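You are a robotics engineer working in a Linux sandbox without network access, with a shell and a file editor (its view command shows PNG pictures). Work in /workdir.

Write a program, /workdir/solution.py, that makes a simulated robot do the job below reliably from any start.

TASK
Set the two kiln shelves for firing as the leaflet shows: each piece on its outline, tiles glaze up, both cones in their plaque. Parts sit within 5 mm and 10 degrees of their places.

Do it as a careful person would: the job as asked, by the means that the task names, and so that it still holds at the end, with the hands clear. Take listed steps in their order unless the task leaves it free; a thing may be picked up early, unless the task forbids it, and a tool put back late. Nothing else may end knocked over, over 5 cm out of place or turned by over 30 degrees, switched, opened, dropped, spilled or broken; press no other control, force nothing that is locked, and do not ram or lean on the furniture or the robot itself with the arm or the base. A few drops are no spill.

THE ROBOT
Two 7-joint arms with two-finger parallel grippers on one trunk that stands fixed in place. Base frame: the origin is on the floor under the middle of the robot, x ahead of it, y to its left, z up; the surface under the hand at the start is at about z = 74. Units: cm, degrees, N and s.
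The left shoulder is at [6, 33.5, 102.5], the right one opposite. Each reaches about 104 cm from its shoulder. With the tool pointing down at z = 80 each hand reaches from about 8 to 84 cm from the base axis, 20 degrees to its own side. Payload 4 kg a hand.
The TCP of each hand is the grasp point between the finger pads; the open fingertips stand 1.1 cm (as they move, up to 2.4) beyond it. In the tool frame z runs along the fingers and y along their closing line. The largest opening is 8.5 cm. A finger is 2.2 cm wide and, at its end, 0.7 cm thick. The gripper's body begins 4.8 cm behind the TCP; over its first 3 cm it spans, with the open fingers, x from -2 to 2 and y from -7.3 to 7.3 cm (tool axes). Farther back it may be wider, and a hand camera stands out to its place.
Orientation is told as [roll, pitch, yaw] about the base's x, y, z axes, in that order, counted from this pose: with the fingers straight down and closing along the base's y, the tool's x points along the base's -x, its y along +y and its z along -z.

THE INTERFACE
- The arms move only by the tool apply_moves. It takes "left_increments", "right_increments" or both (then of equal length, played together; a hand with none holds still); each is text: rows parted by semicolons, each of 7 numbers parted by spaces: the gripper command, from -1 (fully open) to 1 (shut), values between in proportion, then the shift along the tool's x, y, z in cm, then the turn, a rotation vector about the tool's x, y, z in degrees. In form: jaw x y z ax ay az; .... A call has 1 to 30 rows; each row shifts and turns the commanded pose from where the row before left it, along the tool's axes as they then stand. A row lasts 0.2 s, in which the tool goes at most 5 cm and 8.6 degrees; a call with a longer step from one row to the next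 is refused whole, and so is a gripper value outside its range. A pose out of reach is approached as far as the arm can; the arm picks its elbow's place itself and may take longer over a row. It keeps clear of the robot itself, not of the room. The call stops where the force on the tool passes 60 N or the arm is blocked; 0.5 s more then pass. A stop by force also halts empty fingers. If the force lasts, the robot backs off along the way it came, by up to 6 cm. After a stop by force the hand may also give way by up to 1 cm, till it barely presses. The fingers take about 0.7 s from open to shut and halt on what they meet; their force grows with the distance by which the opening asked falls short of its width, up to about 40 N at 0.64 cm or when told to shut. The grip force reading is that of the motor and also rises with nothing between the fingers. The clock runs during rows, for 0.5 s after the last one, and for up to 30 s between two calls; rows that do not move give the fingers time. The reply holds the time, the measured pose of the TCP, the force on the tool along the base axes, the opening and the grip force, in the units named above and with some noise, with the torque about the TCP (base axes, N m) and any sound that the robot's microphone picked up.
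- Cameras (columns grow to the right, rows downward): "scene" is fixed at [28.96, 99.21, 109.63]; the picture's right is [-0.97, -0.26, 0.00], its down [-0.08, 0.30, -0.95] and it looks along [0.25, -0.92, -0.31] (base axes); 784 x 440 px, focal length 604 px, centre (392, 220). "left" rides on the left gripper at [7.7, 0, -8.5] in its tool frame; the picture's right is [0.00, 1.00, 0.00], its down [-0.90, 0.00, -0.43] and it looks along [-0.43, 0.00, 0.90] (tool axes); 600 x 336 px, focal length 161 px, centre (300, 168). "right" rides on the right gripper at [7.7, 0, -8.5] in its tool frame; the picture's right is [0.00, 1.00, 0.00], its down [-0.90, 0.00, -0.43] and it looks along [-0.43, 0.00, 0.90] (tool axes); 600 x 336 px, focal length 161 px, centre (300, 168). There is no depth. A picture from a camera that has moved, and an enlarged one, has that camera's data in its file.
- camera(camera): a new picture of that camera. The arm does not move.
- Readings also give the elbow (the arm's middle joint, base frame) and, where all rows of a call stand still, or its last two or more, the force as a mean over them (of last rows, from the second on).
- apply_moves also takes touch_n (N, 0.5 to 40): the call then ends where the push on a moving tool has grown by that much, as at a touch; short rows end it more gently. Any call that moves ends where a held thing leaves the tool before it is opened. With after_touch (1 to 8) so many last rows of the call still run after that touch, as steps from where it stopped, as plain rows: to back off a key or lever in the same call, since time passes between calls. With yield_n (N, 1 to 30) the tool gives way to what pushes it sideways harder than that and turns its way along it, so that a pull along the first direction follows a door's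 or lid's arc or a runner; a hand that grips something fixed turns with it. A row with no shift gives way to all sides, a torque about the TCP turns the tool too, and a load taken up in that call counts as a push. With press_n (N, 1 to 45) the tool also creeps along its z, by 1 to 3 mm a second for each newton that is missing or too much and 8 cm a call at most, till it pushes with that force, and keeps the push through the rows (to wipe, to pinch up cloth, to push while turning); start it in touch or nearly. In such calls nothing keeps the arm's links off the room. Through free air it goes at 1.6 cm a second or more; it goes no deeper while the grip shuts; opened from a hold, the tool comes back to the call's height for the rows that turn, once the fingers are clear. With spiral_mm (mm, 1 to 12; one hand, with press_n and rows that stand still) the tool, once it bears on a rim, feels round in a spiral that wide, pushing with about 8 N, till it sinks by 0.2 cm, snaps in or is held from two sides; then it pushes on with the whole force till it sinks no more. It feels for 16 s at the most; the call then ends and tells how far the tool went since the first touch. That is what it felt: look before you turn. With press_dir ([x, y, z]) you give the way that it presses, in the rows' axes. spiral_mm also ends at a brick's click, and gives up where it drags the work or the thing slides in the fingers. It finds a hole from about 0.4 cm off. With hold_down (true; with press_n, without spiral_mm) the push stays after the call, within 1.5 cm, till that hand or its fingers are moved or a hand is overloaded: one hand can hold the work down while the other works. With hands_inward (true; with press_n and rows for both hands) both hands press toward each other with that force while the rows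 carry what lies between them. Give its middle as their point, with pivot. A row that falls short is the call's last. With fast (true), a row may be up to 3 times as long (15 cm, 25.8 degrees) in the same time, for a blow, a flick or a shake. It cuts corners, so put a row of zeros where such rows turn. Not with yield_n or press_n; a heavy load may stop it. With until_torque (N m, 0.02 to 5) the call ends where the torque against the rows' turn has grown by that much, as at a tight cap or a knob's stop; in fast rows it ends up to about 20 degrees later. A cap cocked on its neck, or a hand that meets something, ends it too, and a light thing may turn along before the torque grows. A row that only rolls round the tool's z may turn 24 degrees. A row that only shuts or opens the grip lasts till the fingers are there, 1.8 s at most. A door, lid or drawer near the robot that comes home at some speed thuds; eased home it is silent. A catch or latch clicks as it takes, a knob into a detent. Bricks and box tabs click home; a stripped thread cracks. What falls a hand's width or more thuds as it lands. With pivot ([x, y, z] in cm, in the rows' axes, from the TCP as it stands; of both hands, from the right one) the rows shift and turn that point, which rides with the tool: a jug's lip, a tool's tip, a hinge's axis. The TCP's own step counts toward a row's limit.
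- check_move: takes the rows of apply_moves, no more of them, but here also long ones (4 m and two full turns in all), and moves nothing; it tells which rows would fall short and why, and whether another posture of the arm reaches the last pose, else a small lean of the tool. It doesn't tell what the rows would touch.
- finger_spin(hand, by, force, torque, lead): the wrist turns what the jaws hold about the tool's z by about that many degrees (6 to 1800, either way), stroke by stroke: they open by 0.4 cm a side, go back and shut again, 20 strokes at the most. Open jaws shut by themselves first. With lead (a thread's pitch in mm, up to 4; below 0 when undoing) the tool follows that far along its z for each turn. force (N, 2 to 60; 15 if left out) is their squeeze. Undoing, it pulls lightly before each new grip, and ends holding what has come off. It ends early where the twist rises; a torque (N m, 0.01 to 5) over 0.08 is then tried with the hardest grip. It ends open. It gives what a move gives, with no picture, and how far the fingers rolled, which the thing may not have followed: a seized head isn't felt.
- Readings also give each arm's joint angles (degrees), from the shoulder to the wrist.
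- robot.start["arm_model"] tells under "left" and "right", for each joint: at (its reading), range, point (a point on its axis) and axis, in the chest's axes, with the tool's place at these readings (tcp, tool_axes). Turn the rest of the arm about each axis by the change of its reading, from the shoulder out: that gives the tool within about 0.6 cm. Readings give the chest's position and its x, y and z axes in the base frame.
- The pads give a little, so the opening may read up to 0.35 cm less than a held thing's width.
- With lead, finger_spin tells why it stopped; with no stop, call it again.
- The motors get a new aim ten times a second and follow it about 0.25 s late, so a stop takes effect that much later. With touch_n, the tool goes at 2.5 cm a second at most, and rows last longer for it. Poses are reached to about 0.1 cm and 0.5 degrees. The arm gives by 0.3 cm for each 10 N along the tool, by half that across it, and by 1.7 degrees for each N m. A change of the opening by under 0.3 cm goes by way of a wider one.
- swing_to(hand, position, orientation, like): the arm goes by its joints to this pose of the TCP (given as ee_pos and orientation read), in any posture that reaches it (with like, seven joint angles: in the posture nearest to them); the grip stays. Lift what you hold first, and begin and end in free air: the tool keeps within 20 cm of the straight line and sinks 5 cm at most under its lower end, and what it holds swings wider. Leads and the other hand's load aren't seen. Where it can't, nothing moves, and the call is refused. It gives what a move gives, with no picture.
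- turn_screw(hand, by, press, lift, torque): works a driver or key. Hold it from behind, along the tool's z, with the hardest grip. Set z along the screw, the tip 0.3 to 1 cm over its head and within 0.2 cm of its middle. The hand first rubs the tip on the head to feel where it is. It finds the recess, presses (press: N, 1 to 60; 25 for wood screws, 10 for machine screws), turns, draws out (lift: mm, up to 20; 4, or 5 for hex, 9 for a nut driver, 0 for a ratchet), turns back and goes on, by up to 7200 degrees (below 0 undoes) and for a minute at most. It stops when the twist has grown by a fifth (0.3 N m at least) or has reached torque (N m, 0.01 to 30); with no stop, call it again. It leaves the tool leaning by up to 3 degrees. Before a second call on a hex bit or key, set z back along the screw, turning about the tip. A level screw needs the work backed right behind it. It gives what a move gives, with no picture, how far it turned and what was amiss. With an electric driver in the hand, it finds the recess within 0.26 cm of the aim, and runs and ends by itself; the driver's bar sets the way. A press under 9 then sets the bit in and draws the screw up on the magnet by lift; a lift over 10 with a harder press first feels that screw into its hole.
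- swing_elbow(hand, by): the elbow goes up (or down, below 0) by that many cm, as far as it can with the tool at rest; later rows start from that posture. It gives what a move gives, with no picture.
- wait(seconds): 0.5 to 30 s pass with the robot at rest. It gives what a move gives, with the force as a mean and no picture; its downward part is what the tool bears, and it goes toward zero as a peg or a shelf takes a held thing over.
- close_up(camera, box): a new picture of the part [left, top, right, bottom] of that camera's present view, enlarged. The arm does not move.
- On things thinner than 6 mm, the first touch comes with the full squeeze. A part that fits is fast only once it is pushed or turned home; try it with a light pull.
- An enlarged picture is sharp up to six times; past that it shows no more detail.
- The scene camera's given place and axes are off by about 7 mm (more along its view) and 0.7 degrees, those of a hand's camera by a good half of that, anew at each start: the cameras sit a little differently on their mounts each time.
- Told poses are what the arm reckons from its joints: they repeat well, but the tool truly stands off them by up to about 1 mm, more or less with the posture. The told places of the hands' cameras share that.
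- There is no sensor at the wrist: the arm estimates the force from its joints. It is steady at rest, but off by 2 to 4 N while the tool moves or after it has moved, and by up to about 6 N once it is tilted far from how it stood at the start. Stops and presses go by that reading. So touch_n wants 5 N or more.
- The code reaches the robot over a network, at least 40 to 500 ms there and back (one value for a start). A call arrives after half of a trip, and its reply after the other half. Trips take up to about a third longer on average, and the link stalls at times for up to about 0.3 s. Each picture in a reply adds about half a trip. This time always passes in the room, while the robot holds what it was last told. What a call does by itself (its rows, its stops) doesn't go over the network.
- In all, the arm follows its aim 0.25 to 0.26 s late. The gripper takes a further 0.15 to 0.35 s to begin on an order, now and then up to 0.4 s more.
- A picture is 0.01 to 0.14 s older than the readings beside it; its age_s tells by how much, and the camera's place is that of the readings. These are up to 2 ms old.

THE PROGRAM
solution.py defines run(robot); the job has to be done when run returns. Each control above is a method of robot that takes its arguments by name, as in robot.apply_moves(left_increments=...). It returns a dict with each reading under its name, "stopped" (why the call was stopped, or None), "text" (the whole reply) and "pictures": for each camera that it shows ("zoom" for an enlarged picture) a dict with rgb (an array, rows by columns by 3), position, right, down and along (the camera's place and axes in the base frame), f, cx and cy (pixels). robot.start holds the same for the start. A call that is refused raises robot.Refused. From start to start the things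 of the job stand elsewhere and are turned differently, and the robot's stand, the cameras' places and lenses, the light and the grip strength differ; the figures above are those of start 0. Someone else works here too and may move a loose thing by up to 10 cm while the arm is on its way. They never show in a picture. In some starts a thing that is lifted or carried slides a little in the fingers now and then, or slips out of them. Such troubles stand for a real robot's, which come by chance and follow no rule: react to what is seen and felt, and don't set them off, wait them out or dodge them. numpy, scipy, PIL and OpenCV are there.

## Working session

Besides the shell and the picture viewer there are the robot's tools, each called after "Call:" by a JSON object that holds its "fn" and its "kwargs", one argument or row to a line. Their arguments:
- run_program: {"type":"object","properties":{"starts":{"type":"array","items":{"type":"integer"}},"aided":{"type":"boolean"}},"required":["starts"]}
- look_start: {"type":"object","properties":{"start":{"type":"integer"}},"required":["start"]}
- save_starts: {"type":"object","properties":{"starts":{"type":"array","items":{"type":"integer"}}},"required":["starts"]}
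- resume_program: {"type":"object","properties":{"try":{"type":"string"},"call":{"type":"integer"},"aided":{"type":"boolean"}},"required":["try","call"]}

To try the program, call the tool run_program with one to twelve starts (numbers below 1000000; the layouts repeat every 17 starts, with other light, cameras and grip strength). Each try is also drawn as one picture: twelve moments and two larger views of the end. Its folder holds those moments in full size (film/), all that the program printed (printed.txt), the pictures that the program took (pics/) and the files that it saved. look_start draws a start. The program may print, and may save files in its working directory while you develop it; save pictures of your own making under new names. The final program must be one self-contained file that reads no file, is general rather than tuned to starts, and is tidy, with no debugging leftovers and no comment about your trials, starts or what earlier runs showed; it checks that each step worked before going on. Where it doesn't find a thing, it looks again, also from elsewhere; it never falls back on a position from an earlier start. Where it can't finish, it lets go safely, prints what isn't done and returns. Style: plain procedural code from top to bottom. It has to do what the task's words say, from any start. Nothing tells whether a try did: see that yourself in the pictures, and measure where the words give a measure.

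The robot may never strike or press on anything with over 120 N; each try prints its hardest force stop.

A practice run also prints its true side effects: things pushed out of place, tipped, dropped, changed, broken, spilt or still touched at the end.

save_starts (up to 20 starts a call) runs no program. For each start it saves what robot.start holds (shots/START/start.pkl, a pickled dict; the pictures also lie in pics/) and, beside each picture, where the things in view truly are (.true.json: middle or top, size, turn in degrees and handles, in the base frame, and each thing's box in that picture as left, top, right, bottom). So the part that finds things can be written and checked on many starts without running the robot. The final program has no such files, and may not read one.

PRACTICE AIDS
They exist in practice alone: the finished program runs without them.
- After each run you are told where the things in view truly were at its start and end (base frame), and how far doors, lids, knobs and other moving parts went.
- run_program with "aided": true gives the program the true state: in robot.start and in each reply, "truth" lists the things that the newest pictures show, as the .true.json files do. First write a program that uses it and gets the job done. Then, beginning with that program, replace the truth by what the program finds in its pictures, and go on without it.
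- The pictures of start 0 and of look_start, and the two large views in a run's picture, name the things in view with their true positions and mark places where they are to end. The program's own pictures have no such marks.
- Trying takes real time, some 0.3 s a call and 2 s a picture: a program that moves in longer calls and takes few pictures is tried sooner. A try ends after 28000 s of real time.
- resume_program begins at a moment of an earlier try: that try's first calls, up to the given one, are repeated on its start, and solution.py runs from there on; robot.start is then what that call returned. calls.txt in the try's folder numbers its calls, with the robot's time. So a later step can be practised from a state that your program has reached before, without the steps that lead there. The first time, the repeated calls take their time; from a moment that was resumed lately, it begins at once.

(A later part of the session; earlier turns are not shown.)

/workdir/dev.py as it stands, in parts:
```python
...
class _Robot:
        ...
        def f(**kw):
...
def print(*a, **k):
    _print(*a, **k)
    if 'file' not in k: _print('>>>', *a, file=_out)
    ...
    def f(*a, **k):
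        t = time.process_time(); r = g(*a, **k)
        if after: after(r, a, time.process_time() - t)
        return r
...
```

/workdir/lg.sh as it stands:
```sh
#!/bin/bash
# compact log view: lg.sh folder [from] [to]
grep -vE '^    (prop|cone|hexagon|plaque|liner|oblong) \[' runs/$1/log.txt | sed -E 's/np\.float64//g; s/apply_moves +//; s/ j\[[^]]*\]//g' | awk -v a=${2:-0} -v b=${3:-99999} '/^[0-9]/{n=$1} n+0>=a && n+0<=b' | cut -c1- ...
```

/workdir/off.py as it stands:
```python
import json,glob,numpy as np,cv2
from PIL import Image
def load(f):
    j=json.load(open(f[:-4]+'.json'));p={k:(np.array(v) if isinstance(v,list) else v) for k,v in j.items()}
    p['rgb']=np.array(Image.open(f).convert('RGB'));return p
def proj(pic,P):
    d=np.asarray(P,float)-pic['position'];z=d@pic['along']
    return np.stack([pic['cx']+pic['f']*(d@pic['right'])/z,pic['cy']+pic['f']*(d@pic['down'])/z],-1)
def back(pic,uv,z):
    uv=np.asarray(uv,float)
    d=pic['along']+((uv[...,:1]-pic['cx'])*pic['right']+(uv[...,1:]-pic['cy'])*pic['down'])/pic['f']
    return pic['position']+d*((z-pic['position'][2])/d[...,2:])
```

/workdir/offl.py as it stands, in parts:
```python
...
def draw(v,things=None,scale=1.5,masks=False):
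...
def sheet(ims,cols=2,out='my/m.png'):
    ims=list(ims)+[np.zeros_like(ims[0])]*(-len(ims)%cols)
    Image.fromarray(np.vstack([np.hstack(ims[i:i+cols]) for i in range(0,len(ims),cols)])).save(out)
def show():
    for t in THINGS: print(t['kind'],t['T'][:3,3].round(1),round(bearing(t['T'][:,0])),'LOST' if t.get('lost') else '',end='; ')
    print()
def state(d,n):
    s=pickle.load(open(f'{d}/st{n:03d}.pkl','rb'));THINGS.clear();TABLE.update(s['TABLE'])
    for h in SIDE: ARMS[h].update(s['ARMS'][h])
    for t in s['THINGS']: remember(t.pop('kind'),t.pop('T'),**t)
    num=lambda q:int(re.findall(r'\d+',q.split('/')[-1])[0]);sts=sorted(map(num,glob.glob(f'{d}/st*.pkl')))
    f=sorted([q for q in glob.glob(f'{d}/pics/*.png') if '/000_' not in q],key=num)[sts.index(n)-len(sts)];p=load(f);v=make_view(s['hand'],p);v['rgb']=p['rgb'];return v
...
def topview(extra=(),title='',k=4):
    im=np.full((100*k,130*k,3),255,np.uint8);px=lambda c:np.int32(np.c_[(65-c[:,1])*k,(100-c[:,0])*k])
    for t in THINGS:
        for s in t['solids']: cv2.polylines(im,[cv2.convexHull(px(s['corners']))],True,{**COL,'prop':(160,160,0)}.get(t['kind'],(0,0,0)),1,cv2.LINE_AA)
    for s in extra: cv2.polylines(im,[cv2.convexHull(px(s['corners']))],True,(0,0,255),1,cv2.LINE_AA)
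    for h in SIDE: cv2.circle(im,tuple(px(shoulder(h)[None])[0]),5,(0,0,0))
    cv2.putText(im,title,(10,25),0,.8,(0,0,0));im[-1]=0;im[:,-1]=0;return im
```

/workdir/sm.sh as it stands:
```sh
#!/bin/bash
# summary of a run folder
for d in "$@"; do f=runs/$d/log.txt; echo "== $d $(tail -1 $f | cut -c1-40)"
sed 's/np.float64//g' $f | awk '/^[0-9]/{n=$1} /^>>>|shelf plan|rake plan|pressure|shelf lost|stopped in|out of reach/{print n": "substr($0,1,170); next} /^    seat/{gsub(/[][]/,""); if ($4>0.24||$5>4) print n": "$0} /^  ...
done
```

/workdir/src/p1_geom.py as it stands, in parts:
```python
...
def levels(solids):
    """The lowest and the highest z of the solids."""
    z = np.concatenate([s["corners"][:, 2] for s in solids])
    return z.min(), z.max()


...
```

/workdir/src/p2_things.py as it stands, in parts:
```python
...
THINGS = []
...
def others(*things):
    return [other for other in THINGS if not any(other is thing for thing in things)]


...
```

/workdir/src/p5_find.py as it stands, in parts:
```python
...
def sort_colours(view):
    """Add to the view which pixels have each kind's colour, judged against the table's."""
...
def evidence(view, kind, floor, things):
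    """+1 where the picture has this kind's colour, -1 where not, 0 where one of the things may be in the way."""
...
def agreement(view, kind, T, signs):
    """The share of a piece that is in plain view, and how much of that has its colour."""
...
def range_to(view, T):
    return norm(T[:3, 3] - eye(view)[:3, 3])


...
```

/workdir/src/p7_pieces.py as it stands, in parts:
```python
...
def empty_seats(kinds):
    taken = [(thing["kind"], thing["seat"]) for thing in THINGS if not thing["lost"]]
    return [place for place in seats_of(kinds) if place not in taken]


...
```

```bash
cd /workdir; ./sm.sh 023_start38 024_start19 025_start22; ./sm.sh 026_start23 | head -60; stat -c '%n %y' runs/02[3-6]*/log.txt runs/02[3-6]*/st00*.pkl | cut -c1-60 | head -30
```

```text
== 023_start38 real 800.1875987052917 cpu 41.574376078
137:   rake plan 0.13s ('right', [96.3, -28.1, 76.4, 27.2, 45.0, 0.0], [-7.0, -0.4, 0.0], (6.6), 4.1, (14.1), [])
140:   rake plan 0.13s ('right', [96.3, -28.2, 76.4, 27.3, 45.0, 0.0], [-7.0, -0.4, 0.0], (6.6), 4.1, (14.1), [])
232:     inspect hexagon 6 0.56 False 0.21 5.98
232:   shelf plan 1.23s ((0, 0, 1, 1), (7.4), (35.3), [(0, 5, [15.1, -0.0, -0.0, 180.0, 12.0, 0.0], []), (180, 4, [-15.2, -0.1, 0.3, -0.0, 12.0, 9.0], [])])
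243:     pressure 15.087190641889588 every row is in reach
322:   rake plan 0.19s ('left', [93.3, 32.3, 76.7, 33.6, 45.0, 0.0], [-7.0, 0.1, 0.0], (6.1), 0.9, (25.6), [])
326:   rake plan 0.19s ('left', [93.4, 32.1, 76.7, 33.3, 45.0, 0.0], [-7.0, 0.1, 0.0], (6.1), 0.9, (25.6), [])
344:     in hand liner -0.84  0.04 -0.35  0.05  0.04 -0.25 1.0
389: >>> Both shelves are set.
== 024_start19 real 656.6542735099792 cpu 37.113637403
113: >>> The hexagon was not where the fingers closed; looking again.
123: 123 apply_moves  203.4 right n15 [77.24, -30.17, 80.67] [-0.9, 22.2, 177.0] gap 3.88 F[1.3, 2.7, 0.8] j[12, 54, 18, 72, -22, 34, 10] stopped in row 7 (right hand): the he
123: >>> The hexagon slipped out of the fingers; looking for it.
188: 188 apply_moves  307.5 right n20 [40.82, -3.33, 93.19] [0.1, 0.0, -151.8] gap 4.16 F[1.5, -0.7, 2.0] j[175, -55, 93, 96, 56, 84, -60]  ['right hand out of reach, approach
189: 189 swing_elbow  308.6  ['right hand out of reach, approached as far as the arm can: row 1']
190: 190 apply_moves  309.8 right n19 [40.86, -3.17, 93.22] [0.1, 0.1, -150.2] gap 4.16 F[0.4, -0.4, 1.1] j[176, -54, 95, 96, 55, 83, -58]  ['right hand out of reach, approach
191: 191 swing_elbow  310.9  ['right hand out of reach, approached as far as the arm can: row 1']
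238: 238 apply_moves  389.1 right n16 [46.79, -4.9, 92.58] [0.1, 11.6, 166.5] gap 8.47 F[0.7, 0.0, 1.4] j[175, -57, 93, 97, 69, 86, -104]  ['right hand out of reach, approache
241: 241 swing_elbow  390.6  ['right hand out of reach, approached as far as the arm can: row 1']
244:   shelf plan 1.16s ((1, 0, 1, -1), (13.7), (19.6), [(0, 4, [15.2, -0.1, 0.3, 180.0, 12.0, -9.0], []), (180, 5, [-15.1, 0.0, 0.1, 180.0, -7.0, 0.0], [])])
247: 247 apply_moves  410.1 right n22 [48.21, -1.53, 93.52] [-0.4, -5.2, 118.3] gap 5.00 F[0.9, -2.2, 0.4] j[175, -61, 94, 82, 57, 86, -138]  ['right hand out of reach, approa
247:   shelf plan 1.15s ((0, 0, -1, 1), (14.8), (23.9), [(0, 4, [15.1, 0.1, 0.5, 0.0, -2.0, -9.0], []), (180, 5, [-15.1, 0.0, -0.0, -0.0, 12.0, 0.0], [])])
248: 248 apply_moves  412.2 right n17 [48.36, -1.68, 95.73] [-0.4, -5.1, 118.3] gap 5.00 F[0.5, -0.3, 0.2] j[175, -59, 93, 80, 56, 88, -137]  ['right hand out of reach, approa
249: 249 swing_elbow  413.1  ['right hand out of reach, approached as far as the arm can: row 1']
250: 250 apply_moves  414.5 right n27 [48.45, -1.61, 95.76] [-0.3, -5.4, 118.0] gap 5.00 F[1.3, 0.5, 0.4] j[175, -58, 95, 80, 54, 87, -136]  ['right hand out of reach, approac
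250:   shelf plan 1.03s ((1, 270, -1, 1), (18.0), (17.7), [(270, 5, [-0.0, -8.8, 0.7, -90.0, -12.0, 0.0], []), (90, 2.5, [-0.3, 8.7, 0.5, -90.0, 12.0, 19.0], [])])
251: 251 apply_moves  416.4 right n17 [48.43, -1.73, 98.24] [-0.9, -5.6, 118.6] gap 5.00 F[0.3, 1.7, 0.5] j[175, -58, 91, 78, 55, 91, -136]  ['right hand out of reach, approac
253: 253 swing_elbow  421.1  ['right hand out of reach, approached as far as the arm can: row 1']
254: 254 apply_moves  422.8 right n15 [48.51, -1.69, 98.22] [-0.8, -5.5, 118.6] gap 2.49 F[1.1, -0.4, 1.1] j[176, -55, 96, 77, 51, 88, -133]  ['right hand out of reach, approa
254:   shelf plan 1.09s ((0, 0, 1, 1), (21.0), (19.7), [(0, 4, [15.1, 0.1, 0.5, 180.0, 2.0, 9.0], []), (180, 4, [-15.2, 0.1, 0.3, -0.0, 12.0, -9.0], [])])
258: 258 apply_moves  440.4 right n22 [48.75, 0.61, 93.37] [7.0, 9.5, -104.9] gap 4.01 F[0.5, -0.5, 0.6] j[175, -58, 94, 92, 66, 78, -11]  ['right hand out of reach, approache
258:   shelf plan 1.10s ((1, 0, 1, -1), (12.9), (17.5), [(0, 5, [15.1, -0.0, -0.0, 180.0, 12.0, 0.0], []), (180, 4, [-15.2, 0.1, 0.4, 180.0, -7.0, 9.0], [])])
261: 261 apply_moves  454.0 right n22 [48.77, 0.82, 93.26] [-7.0, -5.6, 115.6] gap 4.01 F[1.1, 0.3, 0.2] j[176, -60, 94, 87, 62, 80, -146]  ['right hand out of reach, approach
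261:   shelf plan 1.14s ((0, 0, -1, 1), (20.6), (27.9), [(0, 4, [15.1, 0.1, 0.5, 0.0, -2.0, -9.0], []), (180, 4, [-15.2, -0.1, 0.3, -0.0, 12.0, 9.0], [])])
264: 264 apply_moves  468.7 right n22 [48.97, 1.38, 93.16] [-6.9, 9.6, -103.9] gap 4.01 F[0.4, -1.2, 0.6] j[175, -63, 94, 80, 55, 82, 3]  ['right hand out of reach, approached
264:   shelf plan 1.21s ((1, 270, -1, 1), (17.4), (14.8), [(270, 5, [-0.0, -8.7, 0.8, -90.0, -7.0, 0.0], []), (90, 4, [-0.1, 8.7, 0.3, -90.0, 12.0, 9.0], [])])
265: 265 apply_moves  471.0 right n18 [48.91, 1.2, 96.33] [-6.8, 9.7, -103.9] gap 4.01 F[0.6, 0.3, -0.3] j[175, -61, 91, 77, 54, 86, 3]  ['right hand out of reach, approached 
267: 267 swing_elbow  475.3  ['right hand out of reach, approached as far as the arm can: row 1']
268: 268 apply_moves  476.6 right n15 [48.99, 1.23, 96.25] [-6.9, 9.6, -104.4] gap 4.01 F[0.7, -0.5, 0.3] j[176, -59, 95, 77, 52, 84, 5]  ['right hand out of reach, approached
268:   shelf plan 1.27s ((0, 0, 1, 1), (25.7), (21.0), [(0, 4, [15.1, 0.1, 0.5, 180.0, 2.0, 9.0], []), (180, 5, [-15.1, 0.0, 0.2, -0.0, 2.0, 0.0], [])])
270: 270 apply_moves  482.3 right n17 [49.13, 1.19, 97.58] [-6.9, 10.3, -104.4] gap 4.01 F[-0.2, 0.0, 0.9] j[175, -58, 95, 76, 50, 84, 6]  ['right hand out of reach, approache
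271: 271 swing_elbow  483.2  ['right hand out of reach, approached as far as the arm can: row 1']
272: 272 apply_moves  484.9 right n9 [49.12, 1.2, 97.56] [-6.9, 10.3, -104.4] gap 5.00 F[0.1, -0.3, 1.1] j[175, -58, 95, 76, 50, 84, 6]  ['right hand out of reach, approached 
272:   shelf plan 1.03s ((1, 0, 1, -1), (16.8), (19.9), [(0, 5, [15.1, -0.0, -0.0, 180.0, 12.0, 0.0], []), (180, 2.5, [-15.2, 0.3, 0.5, -180.0, -12.0, 19.0], [])])
275: 275 apply_moves  498.6 right n22 [49.51, 4.45, 93.0] [-15.4, -9.8, 111.6] gap 2.49 F[0.9, 0.0, 0.8] j[175, -60, 93, 93, 70, 70, -158]  ['right hand out of reach, approach
275:   shelf plan 1.20s ((0, 0, -1, 1), (21.4), (16.8), [(0, 4, [15.1, 0.1, 0.5, 0.0, -2.0, -9.0], []), (180, 4, [-15.1, 0.1, 0.5, -0.0, 2.0, -9.0], [])])
278: 278 apply_moves  513.5 right n22 [47.72, -3.61, 93.57] [6.6, 2.2, -109.9] gap 4.01 F[0.5, 0.6, 0.4] j[175, -61, 88, 91, 68, 91, -17]  ['right hand out of reach, approache
279: >>> Not done. Not in place: upper shelf, plaque, liner, liner, oblong, oblong, cone, cone.
== 025_start22 real 753.0896019935608 cpu 35.549942943
214:   shelf plan 0.88s ((0, 0, 1, 1), (14.4), (35.3), [(0, 2.5, [15.2, -0.0, 0.3, 180.0, 12.0, 0.0], []), (180, 5, [-15.1, 0.0, -0.0, -0.0, 12.0, 0.0], [])])
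225:     pressure 17.838738750405824 every row is in reach
271:     seat liner 0 0.29 0.19
349: >>> Both shelves are set.
== 026_start23 real 2158.3152706623077 cpu 334.55457884
runs/023_start38/log.txt 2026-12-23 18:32:14.899711230 +0000
runs/024_start19/log.txt 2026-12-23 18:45:36.754251430 +0000
runs/025_start22/log.txt 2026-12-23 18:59:27.458286468 +0000
runs/026_start23/log.txt 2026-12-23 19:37:18.874382272 +0000
runs/023_start38/st004.pkl 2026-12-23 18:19:04.913959248 +00
runs/023_start38/st006.pkl 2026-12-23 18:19:08.821434813 +00
runs/023_start38/st008.pkl 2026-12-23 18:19:11.123771380 +00
runs/024_start19/st004.pkl 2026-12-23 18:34:52.786756439 +00
runs/024_start19/st006.pkl 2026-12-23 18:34:57.041903023 +00
runs/024_start19/st008.pkl 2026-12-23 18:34:59.504994365 +00
runs/025_start22/st003.pkl 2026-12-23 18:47:03.279731888 +00
runs/025_start22/st005.pkl 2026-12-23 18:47:07.329193605 +00
runs/025_start22/st007.pkl 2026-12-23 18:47:10.269873958 +00
runs/025_start22/st009.pkl 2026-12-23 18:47:12.537379610 +00
runs/026_start23/st003.pkl 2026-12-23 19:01:29.575367871 +00
runs/026_start23/st005.pkl 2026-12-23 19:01:33.500925509 +00
runs/026_start23/st007.pkl 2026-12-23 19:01:36.072853038 +00
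runs/026_start23/st009.pkl 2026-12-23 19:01:39.065781429 +00
```

```bash
cd /workdir; ./lg.sh 026_start23 135 215 200
```

```text
135 230.7 right n3 [34.48, 17.23, 82.93] [0.2, 32.0, -60.0] gap 5.68 F[-1.9, -3.0, -0.8]  
136 camera right   
    measure cone [43.67 30.45 73.87] [0.07 1.76 0.93]
    measure hexagon [34.02 17.97 73.87] [0.04 0.09 1.  ]
137 close_up right   
    measure hexagon [34.05 17.96 73.87] [0.03 0.07 1.  ]
  plan 0.49s hexagon 2 None
  plan 0.47s hexagon 2 None
  plan 0.44s hexagon 1 ('right', [79.9, -46.0, 73.9], [-0.3, 0.5, 2.6, -60.0, 22.0, 0.0], 1.4, [34.0, -21.0, 73.9], (15.8), [])
138 swing_elbow  237.7  
139 243.9 right n24 [79.58, -45.56, 82.88] [0.2, 21.8, 152.5] gap 6.48 F[-1.1, -0.8, 1.1]  
140 camera right   
    measure hexagon [ 79.77 -45.96  73.87] [0.11 0.8  0.99]
141 close_up right   
    measure hexagon [ 79.8  -45.99  73.87] [0.04 0.18 1.  ]
  plan 0.42s hexagon 1 ('right', [79.8, -46.0, 73.9], [-0.3, 0.5, 2.6, -60.0, 22.0, 0.0], 1.4, [34.0, -21.0, 73.9], (12.4), [])
142 248.8 right n6 [79.4, -45.63, 76.36] [0.2, 21.8, 153.0] gap 6.48 F[-0.5, -0.6, 0.9]  
143 250.6 right n3 [79.41, -45.64, 76.41] [0.2, 21.8, 153.0] gap 5.12 F[-0.7, -0.2, 1.4]  
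144 256.7 right n25 [34.26, -21.55, 78.1] [0.3, 22.1, -59.6] gap 5.12 F[-2.3, -1.2, 0.3]  
145 close_up right   
    in hand hexagon [ 0.04  0.   -0.01  0.   -0.05 -0.01] 1.0
146 257.9 right n2 [34.3, -21.65, 77.55] [0.3, 22.1, -59.6] gap 5.12 F[-0.3, -1.2, 1.1]  
147 259.6 right n5 [34.35, -21.5, 76.44] [-0.2, 22.0, -60.3] gap 5.12 F[-1.5, -3.3, 0.6]  
    lowered to [0.05 0.02 0.01]
148 261.3 right n3 [34.35, -21.5, 76.44] [-0.2, 22.0, -60.3] gap 5.68 F[-1.2, -3.5, -0.1]  
149 262.5 right n3 [34.3, -21.49, 82.95] [-0.2, 22.0, -60.3] gap 5.68 F[-0.9, -2.7, 1.0]  
150 camera right   
    measure hexagon [ 34.07 -21.07  73.87] [0.09 0.45 1.  ]
151 close_up right   
    measure hexagon [ 34.09 -21.07  73.87] [0.02 0.14 1.  ]
  plan 0.53s hexagon 2 None
  plan 0.52s hexagon 2 None
  plan 0.39s hexagon 1 ('right', [34.1, 18.0, 73.9], [0.0, 0.0, 2.3, -60.0, -0.0, 0.0], 1.4, [34.0, 18.0, 73.9], (2.9), [])
152 270.9 right n13 [34.02, 18.02, 82.58] [0.0, -0.3, -120.4] gap 6.48 F[-0.8, -1.1, 0.6]  
153 camera right   
154 close_up right   
    measure hexagon [34.08 17.9  73.87] [0.07 0.   1.  ]
  plan 0.39s hexagon 1 ('right', [34.1, 17.9, 73.9], [0.0, 0.0, 2.3, -60.0, -0.0, 0.0], 1.4, [34.0, 18.0, 73.9], (0.2), [])
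155 275.7 right n6 [34.13, 17.92, 76.1] [0.0, -0.3, -120.3] gap 6.48 F[-2.1, -1.9, 1.0]  
156 277.4 right n3 [34.13, 17.92, 76.11] [0.0, -0.2, -120.4] gap 5.08 F[-2.0, -2.4, 1.3]  
157 279.0 right n5 [34.03, 18.01, 77.94] [0.0, 0.0, -119.9] gap 5.08 F[-2.6, -2.3, 0.4]  
158 close_up right   
    in hand hexagon [ 0.02 -0.01 -0.    0.01 -0.01 -0.02] 0.8
159 280.9 right n2 [34.0, 17.99, 77.34] [0.0, 0.0, -119.9] gap 5.08 F[-0.8, -0.4, 1.0]  
160 282.6 right n5 [33.96, 18.01, 76.2] [0.0, 0.0, -119.9] gap 5.08 F[-0.5, -3.0, 0.8]  
    lowered to [-0.03  0.03  0.01]
161 284.2 right n3 [33.97, 18.02, 76.23] [0.0, 0.0, -119.9] gap 5.68 F[-0.7, -2.5, 1.6]  
162 285.5 right n3 [34.0, 17.97, 82.75] [0.0, 0.0, -119.9] gap 5.68 F[-1.4, -2.0, 1.2]  
163 camera right   
    measure hexagon [33.94 18.03 73.87] [0.07 0.2  0.8 ]
164 close_up right   
    measure hexagon [33.98 18.04 73.87] [0.04 0.15 1.  ]
  plan 0.53s hexagon 2 None
  plan 0.54s hexagon 2 None
  plan 0.43s hexagon 1 ('left', [34.1, -21.1, 73.9], [-0.0, -0.0, 2.3, 120.0, -0.0, 0.0], 1.4, [34.0, -21.0, 73.9], (6.1), [])
165 295.0 right n23 [33.92, -58.12, 97.75] [0.0, 0.0, -179.9] gap 5.68 F[-1.2, 0.7, 1.5]  
166 swing_elbow  296.7  
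167 302.6 left n22 [34.06, -21.12, 82.69] [0.1, -0.2, 119.6] gap 6.52 F[-1.3, -0.7, -0.5]  
168 camera left   
169 close_up left   
    measure hexagon [ 34.04 -21.05  73.87] [0.05 0.41 0.86]
  plan 0.43s hexagon 1 ('left', [34.0, -21.0, 73.9], [-0.0, -0.0, 2.3, 120.0, -0.0, 0.0], 1.4, [34.0, -21.0, 73.9], (2.6), [])
170 307.6 left n6 [34.07, -21.12, 76.23] [0.1, -0.1, 120.1] gap 6.52 F[-1.0, -2.1, 0.6]  
171 309.4 left n3 [34.07, -21.11, 76.23] [0.1, -0.1, 120.1] gap 5.08 F[-0.8, -1.7, 0.9]  
172 311.1 left n5 [34.0, -21.02, 77.99] [0.1, -0.1, 120.1] gap 5.08 F[-0.5, -0.8, -0.7]  
173 close_up left   
    in hand hexagon [-0.05  0.05 -0.12  0.01 -0.07 -0.06] 0.85
174 313.1 left n2 [34.03, -20.95, 77.27] [0.0, 0.4, 119.6] gap 5.08 F[-1.2, -0.2, 0.4]  
175 314.8 left n5 [34.09, -21.06, 76.23] [0.0, -0.2, 120.2] gap 5.08 F[0.3, 0.8, 2.1]  
    lowered to [ 0.02 -0.05  0.16]
176 316.2 left n3 [34.06, -21.07, 76.08] [0.0, -0.2, 120.2] gap 5.68 F[-0.3, -0.6, -0.2]  
177 317.5 left n3 [34.11, -21.07, 82.65] [0.1, -0.1, 120.2] gap 5.68 F[0.0, -0.2, 0.1]  
178 camera left   
    measure hexagon [ 34.   -21.01  73.87] [0.01 0.69 0.76]
179 close_up left   
    measure hexagon [ 34.   -21.06  73.87] [0.05 0.36 0.88]
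  plan 0.46s hexagon 2 None
  plan 0.49s hexagon 2 None
  plan 0.39s hexagon 1 ('right', [34.0, 18.0, 73.9], [0.0, 0.0, 2.3, -60.0, -0.0, 0.0], 1.4, [34.0, 18.0, 73.9], (3.7), [])
180 327.1 left n24 [33.82, 58.02, 97.89] [0.0, 0.3, -179.8] gap 5.68 F[0.4, 2.4, 1.4]  
181 swing_elbow  328.7  
182 334.1 right n21 [33.99, 18.0, 82.75] [-0.2, 0.0, -119.6] gap 6.48 F[-2.0, -1.2, 1.4]  
183 camera right   
184 close_up right   
    measure hexagon [33.96 18.04 73.87] [0.02 0.07 1.  ]
  plan 0.43s hexagon 1 ('right', [34.0, 18.0, 73.9], [0.0, 0.0, 2.3, -60.0, -0.0, 0.0], 1.4, [34.0, 18.0, 73.9], (0.1), [])
185 339.0 right n6 [33.96, 18.04, 76.18] [-0.2, 0.0, -119.6] gap 6.48 F[-1.0, -0.5, 1.8]  
186 340.8 right n3 [34.01, 18.05, 76.33] [-0.2, 0.1, -119.6] gap 5.12 F[-0.4, 0.4, 4.2]  
187 342.5 right n5 [34.07, 17.97, 78.0] [0.0, 0.1, -120.1] gap 5.12 F[-1.1, -0.9, 1.5]  
188 close_up right   
    in hand hexagon [ 0.12 -0.08  0.05  0.02  0.09 -0.02] 0.83
189 344.4 right n2 [34.06, 17.88, 77.44] [0.0, 0.1, -120.1] gap 5.12 F[-1.9, -0.4, 0.5]  
190 346.1 right n5 [33.96, 17.8, 76.35] [0.2, -0.4, -120.1] gap 5.12 F[-1.4, -2.1, 2.0]  
    lowered to [-0.05 -0.06  0.11]
191 347.7 right n3 [33.96, 17.83, 76.22] [0.2, -0.4, -120.1] gap 5.68 F[-0.5, -0.7, -0.2]  
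192 349.0 right n3 [33.98, 17.82, 82.8] [0.2, -0.4, -120.1] gap 5.68 F[-1.8, -1.6, 1.3]  
193 camera right   
    measure hexagon [33.91 17.76 73.87] [0.25 0.25 0.8 ]
194 close_up right   
    measure hexagon [33.95 17.76 73.87] [0.04 0.08 1.  ]
  plan 0.53s hexagon 2 None
  plan 0.49s hexagon 2 None
  plan 0.41s hexagon 1 ('left', [34.0, -21.1, 73.9], [-0.0, -0.0, 2.3, 120.0, -0.0, 0.0], 1.4, [34.0, -21.0, 73.9], (6.1), [])
195 358.4 right n23 [34.0, -58.06, 97.92] [-0.2, 0.0, 180.0] gap 5.68 F[-1.5, -0.8, 1.9]  
196 363.7 left n22 [34.01, -21.07, 82.65] [0.1, -0.1, 120.3] gap 6.48 F[-0.9, 0.0, -0.5]  
197 camera left   
198 close_up left   
    measure hexagon [ 34.03 -21.04  73.87] [0.04 0.19 0.85]
  plan 0.41s hexagon 1 ('left', [34.0, -21.0, 73.9], [-0.0, -0.0, 2.3, 120.0, -0.0, 0.0], 1.4, [34.0, -21.0, 73.9], (2.6), [])
199 368.6 left n6 [33.96, -20.98, 76.24] [0.1, -0.1, 120.3] gap 6.48 F[-0.3, -1.5, 0.5]  
200 370.5 left n3 [33.96, -20.99, 76.27] [0.0, -0.1, 120.8] gap 5.12 F[-0.4, -2.4, 2.1]  
201 372.1 left n5 [34.0, -21.0, 77.96] [0.0, 0.0, 120.0] gap 5.12 F[0.0, -0.9, 0.7]  
202 close_up left   
    in hand hexagon [-0.    0.14 -0.01  0.03 -0.03 -0.02] 0.86
203 374.0 left n2 [34.16, -20.95, 77.37] [0.0, 0.0, 120.0] gap 5.12 F[0.1, -2.1, 0.5]  
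204 375.7 left n5 [34.07, -20.9, 76.25] [0.0, 0.0, 119.9] gap 5.12 F[0.2, -2.5, 0.7]  
    lowered to [-0.05  0.03  0.07]
205 377.4 left n3 [34.05, -20.9, 76.16] [0.0, 0.0, 119.9] gap 5.68 F[-0.6, -1.9, -0.7]  
206 378.6 left n3 [34.07, -20.91, 82.68] [0.0, 0.0, 119.9] gap 5.68 F[-0.8, -1.3, 0.0]  
207 camera left   
    measure hexagon [ 34.05 -20.9   73.87] [0.11 0.19 0.8 ]
208 close_up left   
    measure hexagon [ 34.07 -20.97  73.87] [0.07 0.17 0.86]
  plan 0.53s hexagon 2 None
  plan 0.55s hexagon 2 None
  plan 0.39s hexagon 1 ('right', [33.9, 17.8, 73.9], [0.0, 0.0, 2.3, -60.0, -0.0, 0.0], 1.4, [34.0, 18.0, 73.9], (3.7), [])
209 388.5 left n24 [33.91, 58.08, 97.82] [-0.1, -0.1, 180.0] gap 5.68 F[0.2, -0.7, 0.8]  
210 393.8 right n21 [33.99, 17.8, 82.56] [0.0, -0.2, -120.1] gap 6.48 F[-0.9, -0.3, 0.5]  
211 camera right   
212 close_up right   
    measure hexagon [33.93 17.78 73.87] [0.02 0.01 1.  ]
  plan 0.47s hexagon 1 ('right', [33.9, 17.8, 73.9], [0.0, 0.0, 2.3, -60.0, -0.0, 0.0], 1.4, [34.0, 18.0, 73.9], (0.2), [])
213 398.7 right n6 [34.03, 17.83, 76.15] [0.1, -0.1, -120.1] gap 6.48 F[-1.4, -1.7, 1.1]  
214 400.3 right n3 [33.96, 17.75, 76.14] [0.0, -0.2, -120.1] gap 5.08 F[-0.4, -3.3, 0.3]  
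215 401.9 right n5 [34.05, 18.0, 77.94] [0.1, 0.1, -120.1] gap 5.08 F[0.5, -1.2, 0.2]  
```

```bash
cd /workdir; sed 's/np.float64//g' runs/024_start19/log.txt | awk '/^[0-9]/{n=$1} n+0>=104 && n+0<=192' | grep -E '^[0-9]+ (apply|swing)|plan|>>>' | sed -E 's/apply_moves +//; s/ F\[[^]]*\]//' | cut -c1-190
```

```text
104 174.4 right n5 [56.91, 1.15, 78.49] [0.3, -0.1, -118.1] gap 5.07 j[37, 56, 7, 67, -6, 58, 32]  
105 176.0 right n3 [56.91, 1.11, 78.39] [0.3, -0.1, -118.1] gap 5.68 j[37, 56, 7, 67, -6, 58, 32]  
106 177.2 right n3 [56.84, 1.21, 84.96] [0.3, 0.0, -118.1] gap 5.68 j[37, 51, 6, 64, -5, 65, 31]  
  plan 0.11s hexagon 3 ('right', [76.4, -25.6, 73.9], [-0.3, 0.0, 2.5, 0.0, 12.0, 0.0], 1.4, [57.4, -12.2, 76.1], (6.6), [])
  plan 0.11s hexagon 3 ('right', [76.4, -25.6, 73.9], [-0.3, 0.0, 2.5, 0.0, 12.0, 0.0], 1.4, [57.4, -12.2, 76.1], (6.6), [])
109 181.5 right n11 [76.13, -25.79, 82.89] [0.1, 11.9, -146.5] gap 6.48 j[6, 58, 7, 54, -14, 59, 37]  
  plan 0.07s hexagon 1 ('right', [76.4, -25.6, 73.9], [-0.3, 0.0, 2.5, 0.0, 12.0, 0.0], 1.4, [57.4, -12.2, 76.1], (4.0), [])
112 186.0 right n6 [76.2, -25.69, 76.42] [0.1, 12.0, -147.0] gap 6.48 j[6, 63, 8, 56, -16, 52, 38]  
113 187.6 right n3 [76.21, -25.69, 76.45] [0.1, 12.0, -147.0] gap 3.88 j[6, 62, 8, 56, -16, 52, 38]  
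>>> The hexagon was not where the fingers closed; looking again.
114 189.2 right n3 [76.21, -25.69, 76.45] [0.1, 12.0, -147.0] gap 5.68 j[6, 62, 8, 56, -16, 52, 38]  
115 190.4 right n3 [76.2, -25.72, 82.93] [0.1, 12.0, -147.0] gap 5.68 j[6, 58, 8, 54, -15, 59, 37]  
  plan 0.11s hexagon 3 ('right', [76.4, -25.6, 73.9], [-0.3, 0.0, 2.5, 0.0, 12.0, 0.0], 1.4, [57.4, -12.2, 76.1], (4.0), [])
  plan 0.10s hexagon 3 ('right', [76.4, -25.6, 73.9], [-0.3, 0.0, 2.5, 0.0, 12.0, 0.0], 1.4, [57.4, -12.2, 76.1], (4.0), [])
116 192.7 right n5 [76.21, -25.71, 82.96] [0.1, 12.0, -147.5] gap 6.48 j[6, 58, 8, 54, -15, 59, 36]  
  plan 0.09s hexagon 2 ('right', [85.3, -37.4, 73.9], [-0.6, 0.0, 2.6, 0.0, 22.0, 0.0], 1.4, [57.4, -12.2, 76.1], (10.2), [])
  plan 0.08s hexagon 2 ('right', [85.3, -37.4, 73.9], [-0.6, 0.0, 2.6, 0.0, 22.0, 0.0], 1.4, [57.4, -12.2, 76.1], (10.2), [])
118 195.4 right n8 [84.66, -37.6, 83.07] [0.1, 22.0, -162.9] gap 6.48 j[-4, 64, 8, 43, -20, 54, 32]  
  plan 0.06s hexagon 1 ('right', [85.3, -37.4, 73.9], [-0.6, 0.0, 2.6, 0.0, 22.0, 0.0], 1.4, [57.4, -12.2, 76.1], (8.1), [])
121 199.8 right n6 [84.75, -37.56, 76.49] [0.1, 22.0, -162.4] gap 6.48 j[-5, 69, 7, 45, -20, 48, 35]  
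122 201.5 right n3 [84.75, -37.56, 76.51] [0.2, 22.0, -162.3] gap 5.11 j[-5, 69, 7, 45, -20, 48, 35]  
123 203.4 right n15 [77.24, -30.17, 80.67] [-0.9, 22.2, 177.0] gap 3.88 j[12, 54, 18, 72, -22, 34, 10] stopped in row 7 (right hand): the held thing left the tool; the commanded pose is now 
>>> The hexagon slipped out of the fingers; looking for it.
124 205.1 right n3 [77.33, -30.64, 80.68] [-0.7, 22.2, 176.7] gap 5.68 j[11, 54, 18, 72, -22, 34, 10]  
125 206.3 right n3 [77.27, -30.62, 87.2] [-0.7, 22.2, 176.7] gap 5.68 j[12, 50, 20, 69, -20, 42, 8]  
  plan 0.12s hexagon 3 ('right', [67.2, -24.7, 73.9], [0.0, 0.0, 2.3, 0.0, -0.0, 0.0], 1.4, [57.4, -12.2, 76.1], (3.8), [])
  plan 0.11s hexagon 3 ('right', [67.2, -24.7, 73.9], [0.0, 0.0, 2.3, 0.0, -0.0, 0.0], 1.4, [57.4, -12.2, 76.1], (3.8), [])
127 209.9 right n10 [67.21, -24.93, 82.72] [0.1, -0.1, -144.9] gap 6.48 j[13, 53, 12, 64, -10, 64, 34]  
  plan 0.07s hexagon 1 ('right', [67.2, -24.7, 73.9], [0.0, 0.0, 2.3, 0.0, -0.0, 0.0], 1.4, [57.4, -12.2, 76.1], (1.7), [])
130 214.4 right n6 [67.22, -24.9, 76.29] [0.1, -0.1, -143.9] gap 6.48 j[12, 58, 11, 66, -11, 57, 35]  
131 216.2 right n3 [67.23, -24.89, 76.32] [0.1, 0.0, -143.9] gap 5.07 j[12, 58, 11, 66, -11, 57, 35]  
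132 220.3 right n17 [57.43, -12.28, 80.22] [0.0, -0.1, 122.2] gap 5.07 j[40, 51, 34, 82, -31, 56, -56]  
135 221.7 right n2 [57.49, -12.22, 79.63] [-0.1, -0.1, 122.2] gap 5.07 j[40, 51, 34, 82, -32, 56, -56]  
136 223.3 right n5 [57.44, -12.12, 78.52] [0.0, 0.1, 121.8] gap 5.07 j[40, 52, 33, 83, -32, 54, -56]  
137 224.8 right n3 [57.43, -12.12, 78.52] [0.0, 0.1, 121.8] gap 5.68 j[40, 52, 33, 83, -32, 54, -56]  
138 226.0 right n3 [57.4, -12.16, 85.05] [0.0, 0.2, 121.8] gap 5.68 j[41, 47, 35, 80, -28, 62, -59]  
  plan 0.09s hexagon 2 ('right', [84.8, -37.8, 73.9], [-0.6, 0.0, 2.6, 0.0, 22.0, 0.0], 1.4, [45.4, 0.7, 76.1], (11.1), [])
  plan 0.09s hexagon 2 ('right', [84.8, -37.8, 73.9], [-0.6, 0.0, 2.6, 0.0, 22.0, 0.0], 1.4, [45.4, 0.7, 76.1], (11.1), [])
141 swing_elbow  228.1  
142 232.3 right n15 [84.27, -37.94, 82.96] [0.1, 21.9, -164.7] gap 6.48 j[-8, 64, -2, 44, -8, 52, 26]  
  plan 0.07s hexagon 1 ('right', [84.8, -37.8, 73.9], [-0.6, 0.0, 2.6, 0.0, 22.0, 0.0], 1.4, [45.4, 0.7, 76.1], (8.5), [])
145 236.7 right n6 [84.29, -37.95, 76.5] [0.1, 21.9, -164.2] gap 6.48 j[-8, 68, -3, 46, -8, 46, 28]  
146 238.3 right n3 [84.29, -37.95, 76.53] [0.1, 21.9, -164.2] gap 5.07 j[-8, 68, -3, 46, -8, 46, 28]  
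147 243.1 right n20 [45.7, 0.23, 80.52] [0.1, 22.1, -58.1] gap 5.07 j[5, 52, -38, 91, 10, 45, 84]  
150 244.6 right n2 [45.75, 0.12, 79.83] [0.1, 22.1, -58.1] gap 5.07 j[5, 53, -38, 91, 10, 44, 84]  
151 246.3 right n5 [45.77, 0.19, 78.71] [0.2, 22.1, -57.6] gap 5.07 j[5, 54, -38, 91, 11, 43, 85]  
152 247.8 right n3 [45.79, 0.21, 78.62] [-0.3, 22.1, -57.8] gap 5.68 j[6, 54, -37, 90, 11, 44, 84]  
153 249.0 right n3 [45.75, 0.25, 85.16] [-0.1, 22.0, -57.8] gap 5.68 j[5, 48, -39, 88, 7, 51, 85]  
  plan 0.07s hexagon 1 ('right', [86.3, -15.4, 73.9], [-0.8, 0.0, 2.6, 0.0, 32.0, 0.0], 1.4, [45.8, -12.6, 76.1], (15.3), [])
  plan 0.07s hexagon 1 ('right', [86.3, -15.4, 73.9], [-0.8, 0.0, 2.6, 0.0, 32.0, 0.0], 1.4, [45.8, -12.6, 76.1], (15.3), [])
156 swing_elbow  251.4  
157 255.9 right n18 [85.62, -15.66, 83.07] [0.4, 32.0, -157.0] gap 6.48 j[15, 62, 15, 54, -32, 37, 32]  
  plan 0.07s hexagon 1 ('right', [86.4, -15.4, 73.9], [-0.8, 0.0, 2.6, 0.0, 32.0, 0.0], 1.4, [45.8, -12.6, 76.1], (12.5), [])
160 260.3 right n6 [85.61, -15.67, 76.54] [-0.2, 31.9, -158.2] gap 6.48 j[14, 67, 12, 55, -33, 30, 34]  
161 261.9 right n3 [85.61, -15.67, 76.55] [-0.1, 31.9, -158.2] gap 5.07 j[14, 67, 12, 55, -33, 30, 34]  
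162 265.9 right n16 [45.37, -11.85, 80.49] [0.0, 32.0, 121.9] gap 5.07 j[89, 67, 73, 104, -39, 52, -66]  
165 267.3 right n2 [45.45, -11.88, 79.89] [0.0, 32.0, 121.9] gap 5.07 j[88, 67, 72, 104, -39, 51, -66]  
166 268.9 right n5 [45.45, -11.89, 78.73] [0.0, 32.0, 121.9] gap 5.07 j[88, 68, 71, 104, -40, 50, -66]  
167 270.6 right n3 [45.45, -11.89, 78.73] [0.0, 32.0, 121.9] gap 5.68 j[88, 68, 71, 104, -40, 50, -66]  
168 271.8 right n3 [45.41, -11.87, 85.21] [-0.1, 32.0, 121.8] gap 5.68 j[90, 62, 77, 103, -34, 56, -66]  
  plan 0.07s prop 4 ('left', [61.8, 11.8, 73.9], [0.0, -0.0, 4.4, -90.0, -0.0, -0.0], 1.4, [62.9, 0.2, 76.1], (4.2), [])
  plan 0.07s prop 4 ('left', [61.8, 11.8, 73.9], [0.0, -0.0, 4.4, -90.0, -0.0, -0.0], 1.4, [62.9, 0.2, 76.1], (4.2), [])
171 276.6 right n16 [33.95, -57.98, 98.12] [-0.1, 0.0, -180.0] gap 5.68 j[96, -17, 131, 105, 14, 64, 29]  
172 swing_elbow  278.4  
173 283.0 left n17 [61.83, 11.89, 84.7] [0.0, -0.1, 133.6] gap 4.24 j[5, 54, -35, 67, 31, 68, 6]  
  plan 0.04s prop 1 ('left', [61.8, 11.8, 73.9], [0.0, -0.0, 4.4, -90.0, -0.0, -0.0], 1.4, [62.9, 0.2, 76.1], (1.1), [])
176 287.4 left n6 [61.84, 11.86, 78.24] [0.0, -0.2, 133.8] gap 4.24 j[5, 59, -33, 70, 32, 60, 5]  
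177 289.0 left n3 [61.84, 11.86, 78.26] [0.0, -0.2, 134.1] gap 2.79 j[5, 59, -33, 70, 32, 60, 5]  
178 291.9 left n11 [62.98, 0.18, 82.36] [0.1, 0.2, -178.0] gap 2.79 j[22, 61, -23, 50, 21, 72, -42]  
181 293.4 left n2 [63.07, 0.05, 81.61] [-0.3, -0.1, -177.6] gap 2.79 j[22, 62, -22, 49, 21, 72, -42]  
182 295.1 left n5 [63.09, 0.08, 80.48] [0.4, -0.3, -177.6] gap 2.79 j[22, 63, -22, 50, 21, 70, -42]  
183 296.5 left n3 [63.1, 0.08, 80.51] [0.4, -0.3, -177.6] gap 3.40 j[22, 63, -22, 50, 21, 70, -42]  
184 297.7 left n3 [63.01, 0.07, 87.06] [0.3, -0.3, -177.6] gap 3.40 j[22, 59, -24, 46, 21, 78, -42]  
  plan 0.06s prop 3 ('right', [42.8, 12.5, 73.9], [0.0, 0.0, 4.4, 0.0, -0.0, 0.0], 1.4, [63.5, -11.0, 76.1], (5.0), [])
  plan 0.06s prop 3 ('right', [42.8, 12.5, 73.9], [0.0, 0.0, 4.4, 0.0, -0.0, 0.0], 1.4, [63.5, -11.0, 76.1], (5.0), [])
187 303.2 left n20 [33.75, 57.93, 98.03] [-0.2, 0.1, -179.9] gap 3.40 j[-58, 14, -20, 104, 5, 62, 36]  
188 307.5 right n20 [40.82, -3.33, 93.19] [0.1, 0.0, -151.8] gap 4.16 j[175, -55, 93, 96, 56, 84, -60]  ['right hand out of reach, approached as far as the arm can: row 14 (row 14: joint 1 a
  plan 0.07s prop 3 ('right', [42.8, 12.5, 73.9], [-0.0, 0.0, 4.4, 90.0, -0.0, 0.0], 1.4, [63.5, -11.0, 76.1], (4.5), [])
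  plan 0.06s prop 3 ('right', [42.8, 12.5, 73.9], [-0.0, 0.0, 4.4, 90.0, -0.0, 0.0], 1.4, [63.5, -11.0, 76.1], (4.5), [])
189 swing_elbow  308.6  ['right hand out of reach, approached as far as the arm can: row 1']
190 309.8 right n19 [40.86, -3.17, 93.22] [0.1, 0.1, -150.2] gap 4.16 j[176, -54, 95, 96, 55, 83, -58]  ['right hand out of reach, approached as far as the arm can: row 3 (row 3: joint 1 at 
  plan 0.06s prop 3 ('right', [71.5, -13.8, 73.9], [0.0, 0.4, 4.6, -90.0, 12.0, -0.0], 1.4, [63.5, -11.0, 76.1], (4.8), [])
  plan 0.05s prop 3 ('right', [71.5, -13.8, 73.9], [0.0, 0.4, 4.6, -90.0, 12.0, -0.0], 1.4, [63.5, -11.0, 76.1], (4.8), [])
191 swing_elbow  310.9  ['right hand out of reach, approached as far as the arm can: row 1']
192 314.4 right n13 [71.16, -13.59, 84.88] [-0.5, 11.8, 158.2] gap 4.20 j[174, -72, 104, 60, 79, 84, -74]  
```

```bash
cd /workdir; ./lg.sh 026_start23 95 135 200 | grep -E "plan|THINGS"; grep THINGS runs/026_start23/log.txt | cut -c1-900; cat > t8.py <<'EOF'
from offl import *
v=state('runs/026_start23',137)
show()
print(empty_seats(['hexagon']))
Image.fromarray(topview(k=7)).save('my/m.png')
EOF
python3 t8.py
```

```text
  plan 0.15s hexagon 4 ('right', [39.0, -47.2, 73.9], [0.0, 0.0, 2.3, -60.0, -0.0, 0.0], 1.4, [51.6, -14.2, 76.1], (5.1), [])
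  plan 0.16s hexagon 4 ('right', [39.0, -47.2, 73.9], [0.0, 0.0, 2.3, -60.0, -0.0, 0.0], 1.4, [51.6, -14.2, 76.1], (5.1), [])
  plan 0.07s hexagon 1 ('right', [39.0, -47.3, 73.9], [0.0, 0.0, 2.3, -60.0, -0.0, 0.0], 1.4, [51.6, -14.2, 76.1], (2.6), [])
  plan 0.12s hexagon 3 ('right', [74.7, -27.1, 73.9], [-0.2, 0.3, 2.5, -60.0, 12.0, 0.0], 1.4, [65.0, -14.1, 76.1], (4.8), [])
  plan 0.12s hexagon 3 ('right', [74.7, -27.1, 73.9], [-0.2, 0.3, 2.5, -60.0, 12.0, 0.0], 1.4, [65.0, -14.1, 76.1], (4.8), [])
  plan 0.09s hexagon 1 ('right', [74.7, -27.2, 73.9], [-0.2, 0.3, 2.5, -60.0, 12.0, 0.0], 1.4, [65.0, -14.1, 76.1], (2.4), [])
  plan 0.20s hexagon 2 None
  plan 0.19s hexagon 2 None
  plan 0.43s hexagon 1 ('right', [88.4, -33.7, 73.9], [-0.8, 0.0, 2.6, 0.0, 32.0, 0.0], 1.4, [34.0, 18.0, 73.9], (12.4), [])
  plan 0.46s hexagon 1 ('right', [88.5, -33.8, 73.9], [-0.8, 0.0, 2.6, 0.0, 32.0, 0.0], 1.4, [34.0, 18.0, 73.9], (9.8), [])
THINGS bottom shelf [ 58.3 -20.   73.9] 90; leaflet [80.  -4.8 74. ] 0; upper shelf [56.1 19.8 77.7] 93; wall [80.  -4.8 74. ] 0; stand [56.1 19.8 74.2] 93; prop [54.3  1.3 73.9] 84; cone [55.  41.6 73.9] 76; cone [43.7 30.5 73.9] -163; oblong [35.7 -0.2 73.9] 76; hexagon [ 39.6 -26.9  73.9] 22; prop [74.7 -5.8 73.9] 62; plaque [69.  36.4 73.9] 71; oblong [71.9 21.2 73.9] 8; liner [83.6 24.6 73.9] 121; liner [74.3  8.8 73.9] 100; hexagon [ 74.8 -27.2  73.9] 54; prop [72.3 -0.2 73.9] 85; hexagon [ 53.9 -55.1  73.9] 13; hexagon [ 39.6 -36.7  73.9] 49; hexagon [ 38.9 -47.2  73.9] 56; prop [ 70.  -51.4  73.9] 0; hexagon [ 88.5 -33.7  73.9] 7; hexagon [ 79.8 -46.   73.9] 32; hexagon [ 64.9 -41.1  73.9] 15
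THINGS bottom shelf [ 58.4 -20.   73.9] 90; leaflet [80.  -4.8 74. ] 0; upper shelf [56.1 19.8 77.7] 93; wall [80.  -4.8 74. ] 0; stand [56.1 19.8 74.2] 93; prop [53.8  1.3 73.9] 85; cone [55.  41.6 73.9] 76; cone [43.7 30.4 73.9] -165; oblong [35.7 -0.2 73.9] 76; prop [74.3 -5.6 73.9] 64; plaque [69.  36.4 73.9] 71; oblong [71.9 21.2 73.9] 8; liner [83.6 24.6 73.9] 121; liner [74.3  8.8 73.9] 100; prop [72.3 -0.2 73.9] 85; prop [ 70.  -51.4  73.9] 0; hexagon [ 55.  -20.   76.1] 30 s0; hexagon [ 61.6 -20.   76.1] 90 s1; hexagon [ 58.4 -14.2  76.1] 90 s2; hexagon [ 58.4 -25.8  76.1] 150 LOST s3; hexagon [ 51.6 -14.3  76.1] 30 s4; hexagon [ 64.9 -14.3  76.1] 90 s5; hexagon [ 34.1 -21.   73.9] -179; hexagon [34.1 18.  73.9] 119
bottom shelf [ 58.4 -20.   73.9] 90 ; leaflet [80.  -4.8 74. ] 0 ; upper shelf [56.1 19.8 77.7] 94 ; wall [80.  -4.8 74. ] 0 ; stand [56.1 19.8 74.2] 94 ; prop [53.8  1.3 73.9] 86 ; cone [55.  41.6 73.9] 76 ; cone [43.7 30.4 73.9] -166 ; oblong [35.7 -0.2 73.9] 77 ; prop [74.3 -5.6 73.9] 64 ; plaque [69.  36.4 73.9] 71 ; oblong [71.9 21.2 73.9] 8 ; liner [83.6 24.6 73.9] 122 ; liner [74.3  8.8 73.9] 100 ; prop [72.3 -0.2 73.9] 86 ; prop [ 70.  -51.4  73.9] 0 ; hexagon [ 79.9 -46.   73.9] 32 ; hexagon [ 55.  -20.   76.1] 31 ; hexagon [ 61.6 -20.   76.1] 91 ; hexagon [ 58.4 -14.2  76.1] 91 ; hexagon [ 58.4 -25.8  76.1] 151 LOST; hexagon [ 51.6 -14.3  76.1] 31 ; hexagon [ 64.9 -14.3  76.1] 90 ; hexagon [34.  18.  73.9] 120 ; 
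[('hexagon', 3), ('hexagon', 6), ('hexagon', 7)]
```

View /workdir/my/m.png

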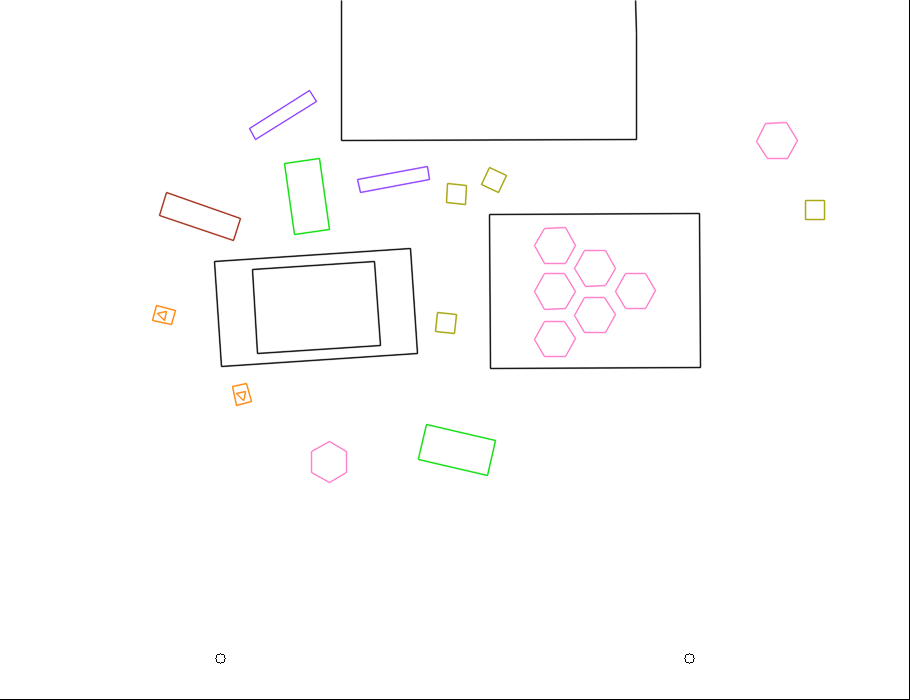

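```bash
cd /workdir; cat > t8.py <<'EOF'
from offl import *
d='runs/026_start23'
sts=sorted(int(f[-7:-4]) for f in glob.glob(d+'/st???.pkl'))
prev=None;ims=[];was=False
for n in [n for n in sts if 70<n<175]:
    s=pickle.load(open(f'{d}/st{n:03d}.pkl','rb'))
    l=any(t['lost'] for t in s['THINGS'] if t['seat']==3)
    if l!=was:
        print(prev,l);v=state(d,prev);sort_colours(v)
        p=[t for t in THINGS if t['seat']==3][0]
        signs = evidence(v, p["kind"], levels(p["solids"])[0], others(p))
        print(agreement(v, p["kind"], p["T"], signs),range_to(v,p['T']))
        ims+=[draw(v,None,1.5),draw(v,[p],1.5,True)]
    was=l;prev=n
sheet(ims)
EOF
python3 t8.py
```

```text
112 True
(np.float64(0.7668122270742358), np.float64(0.42255125284738043)) 27.705678578991222
```

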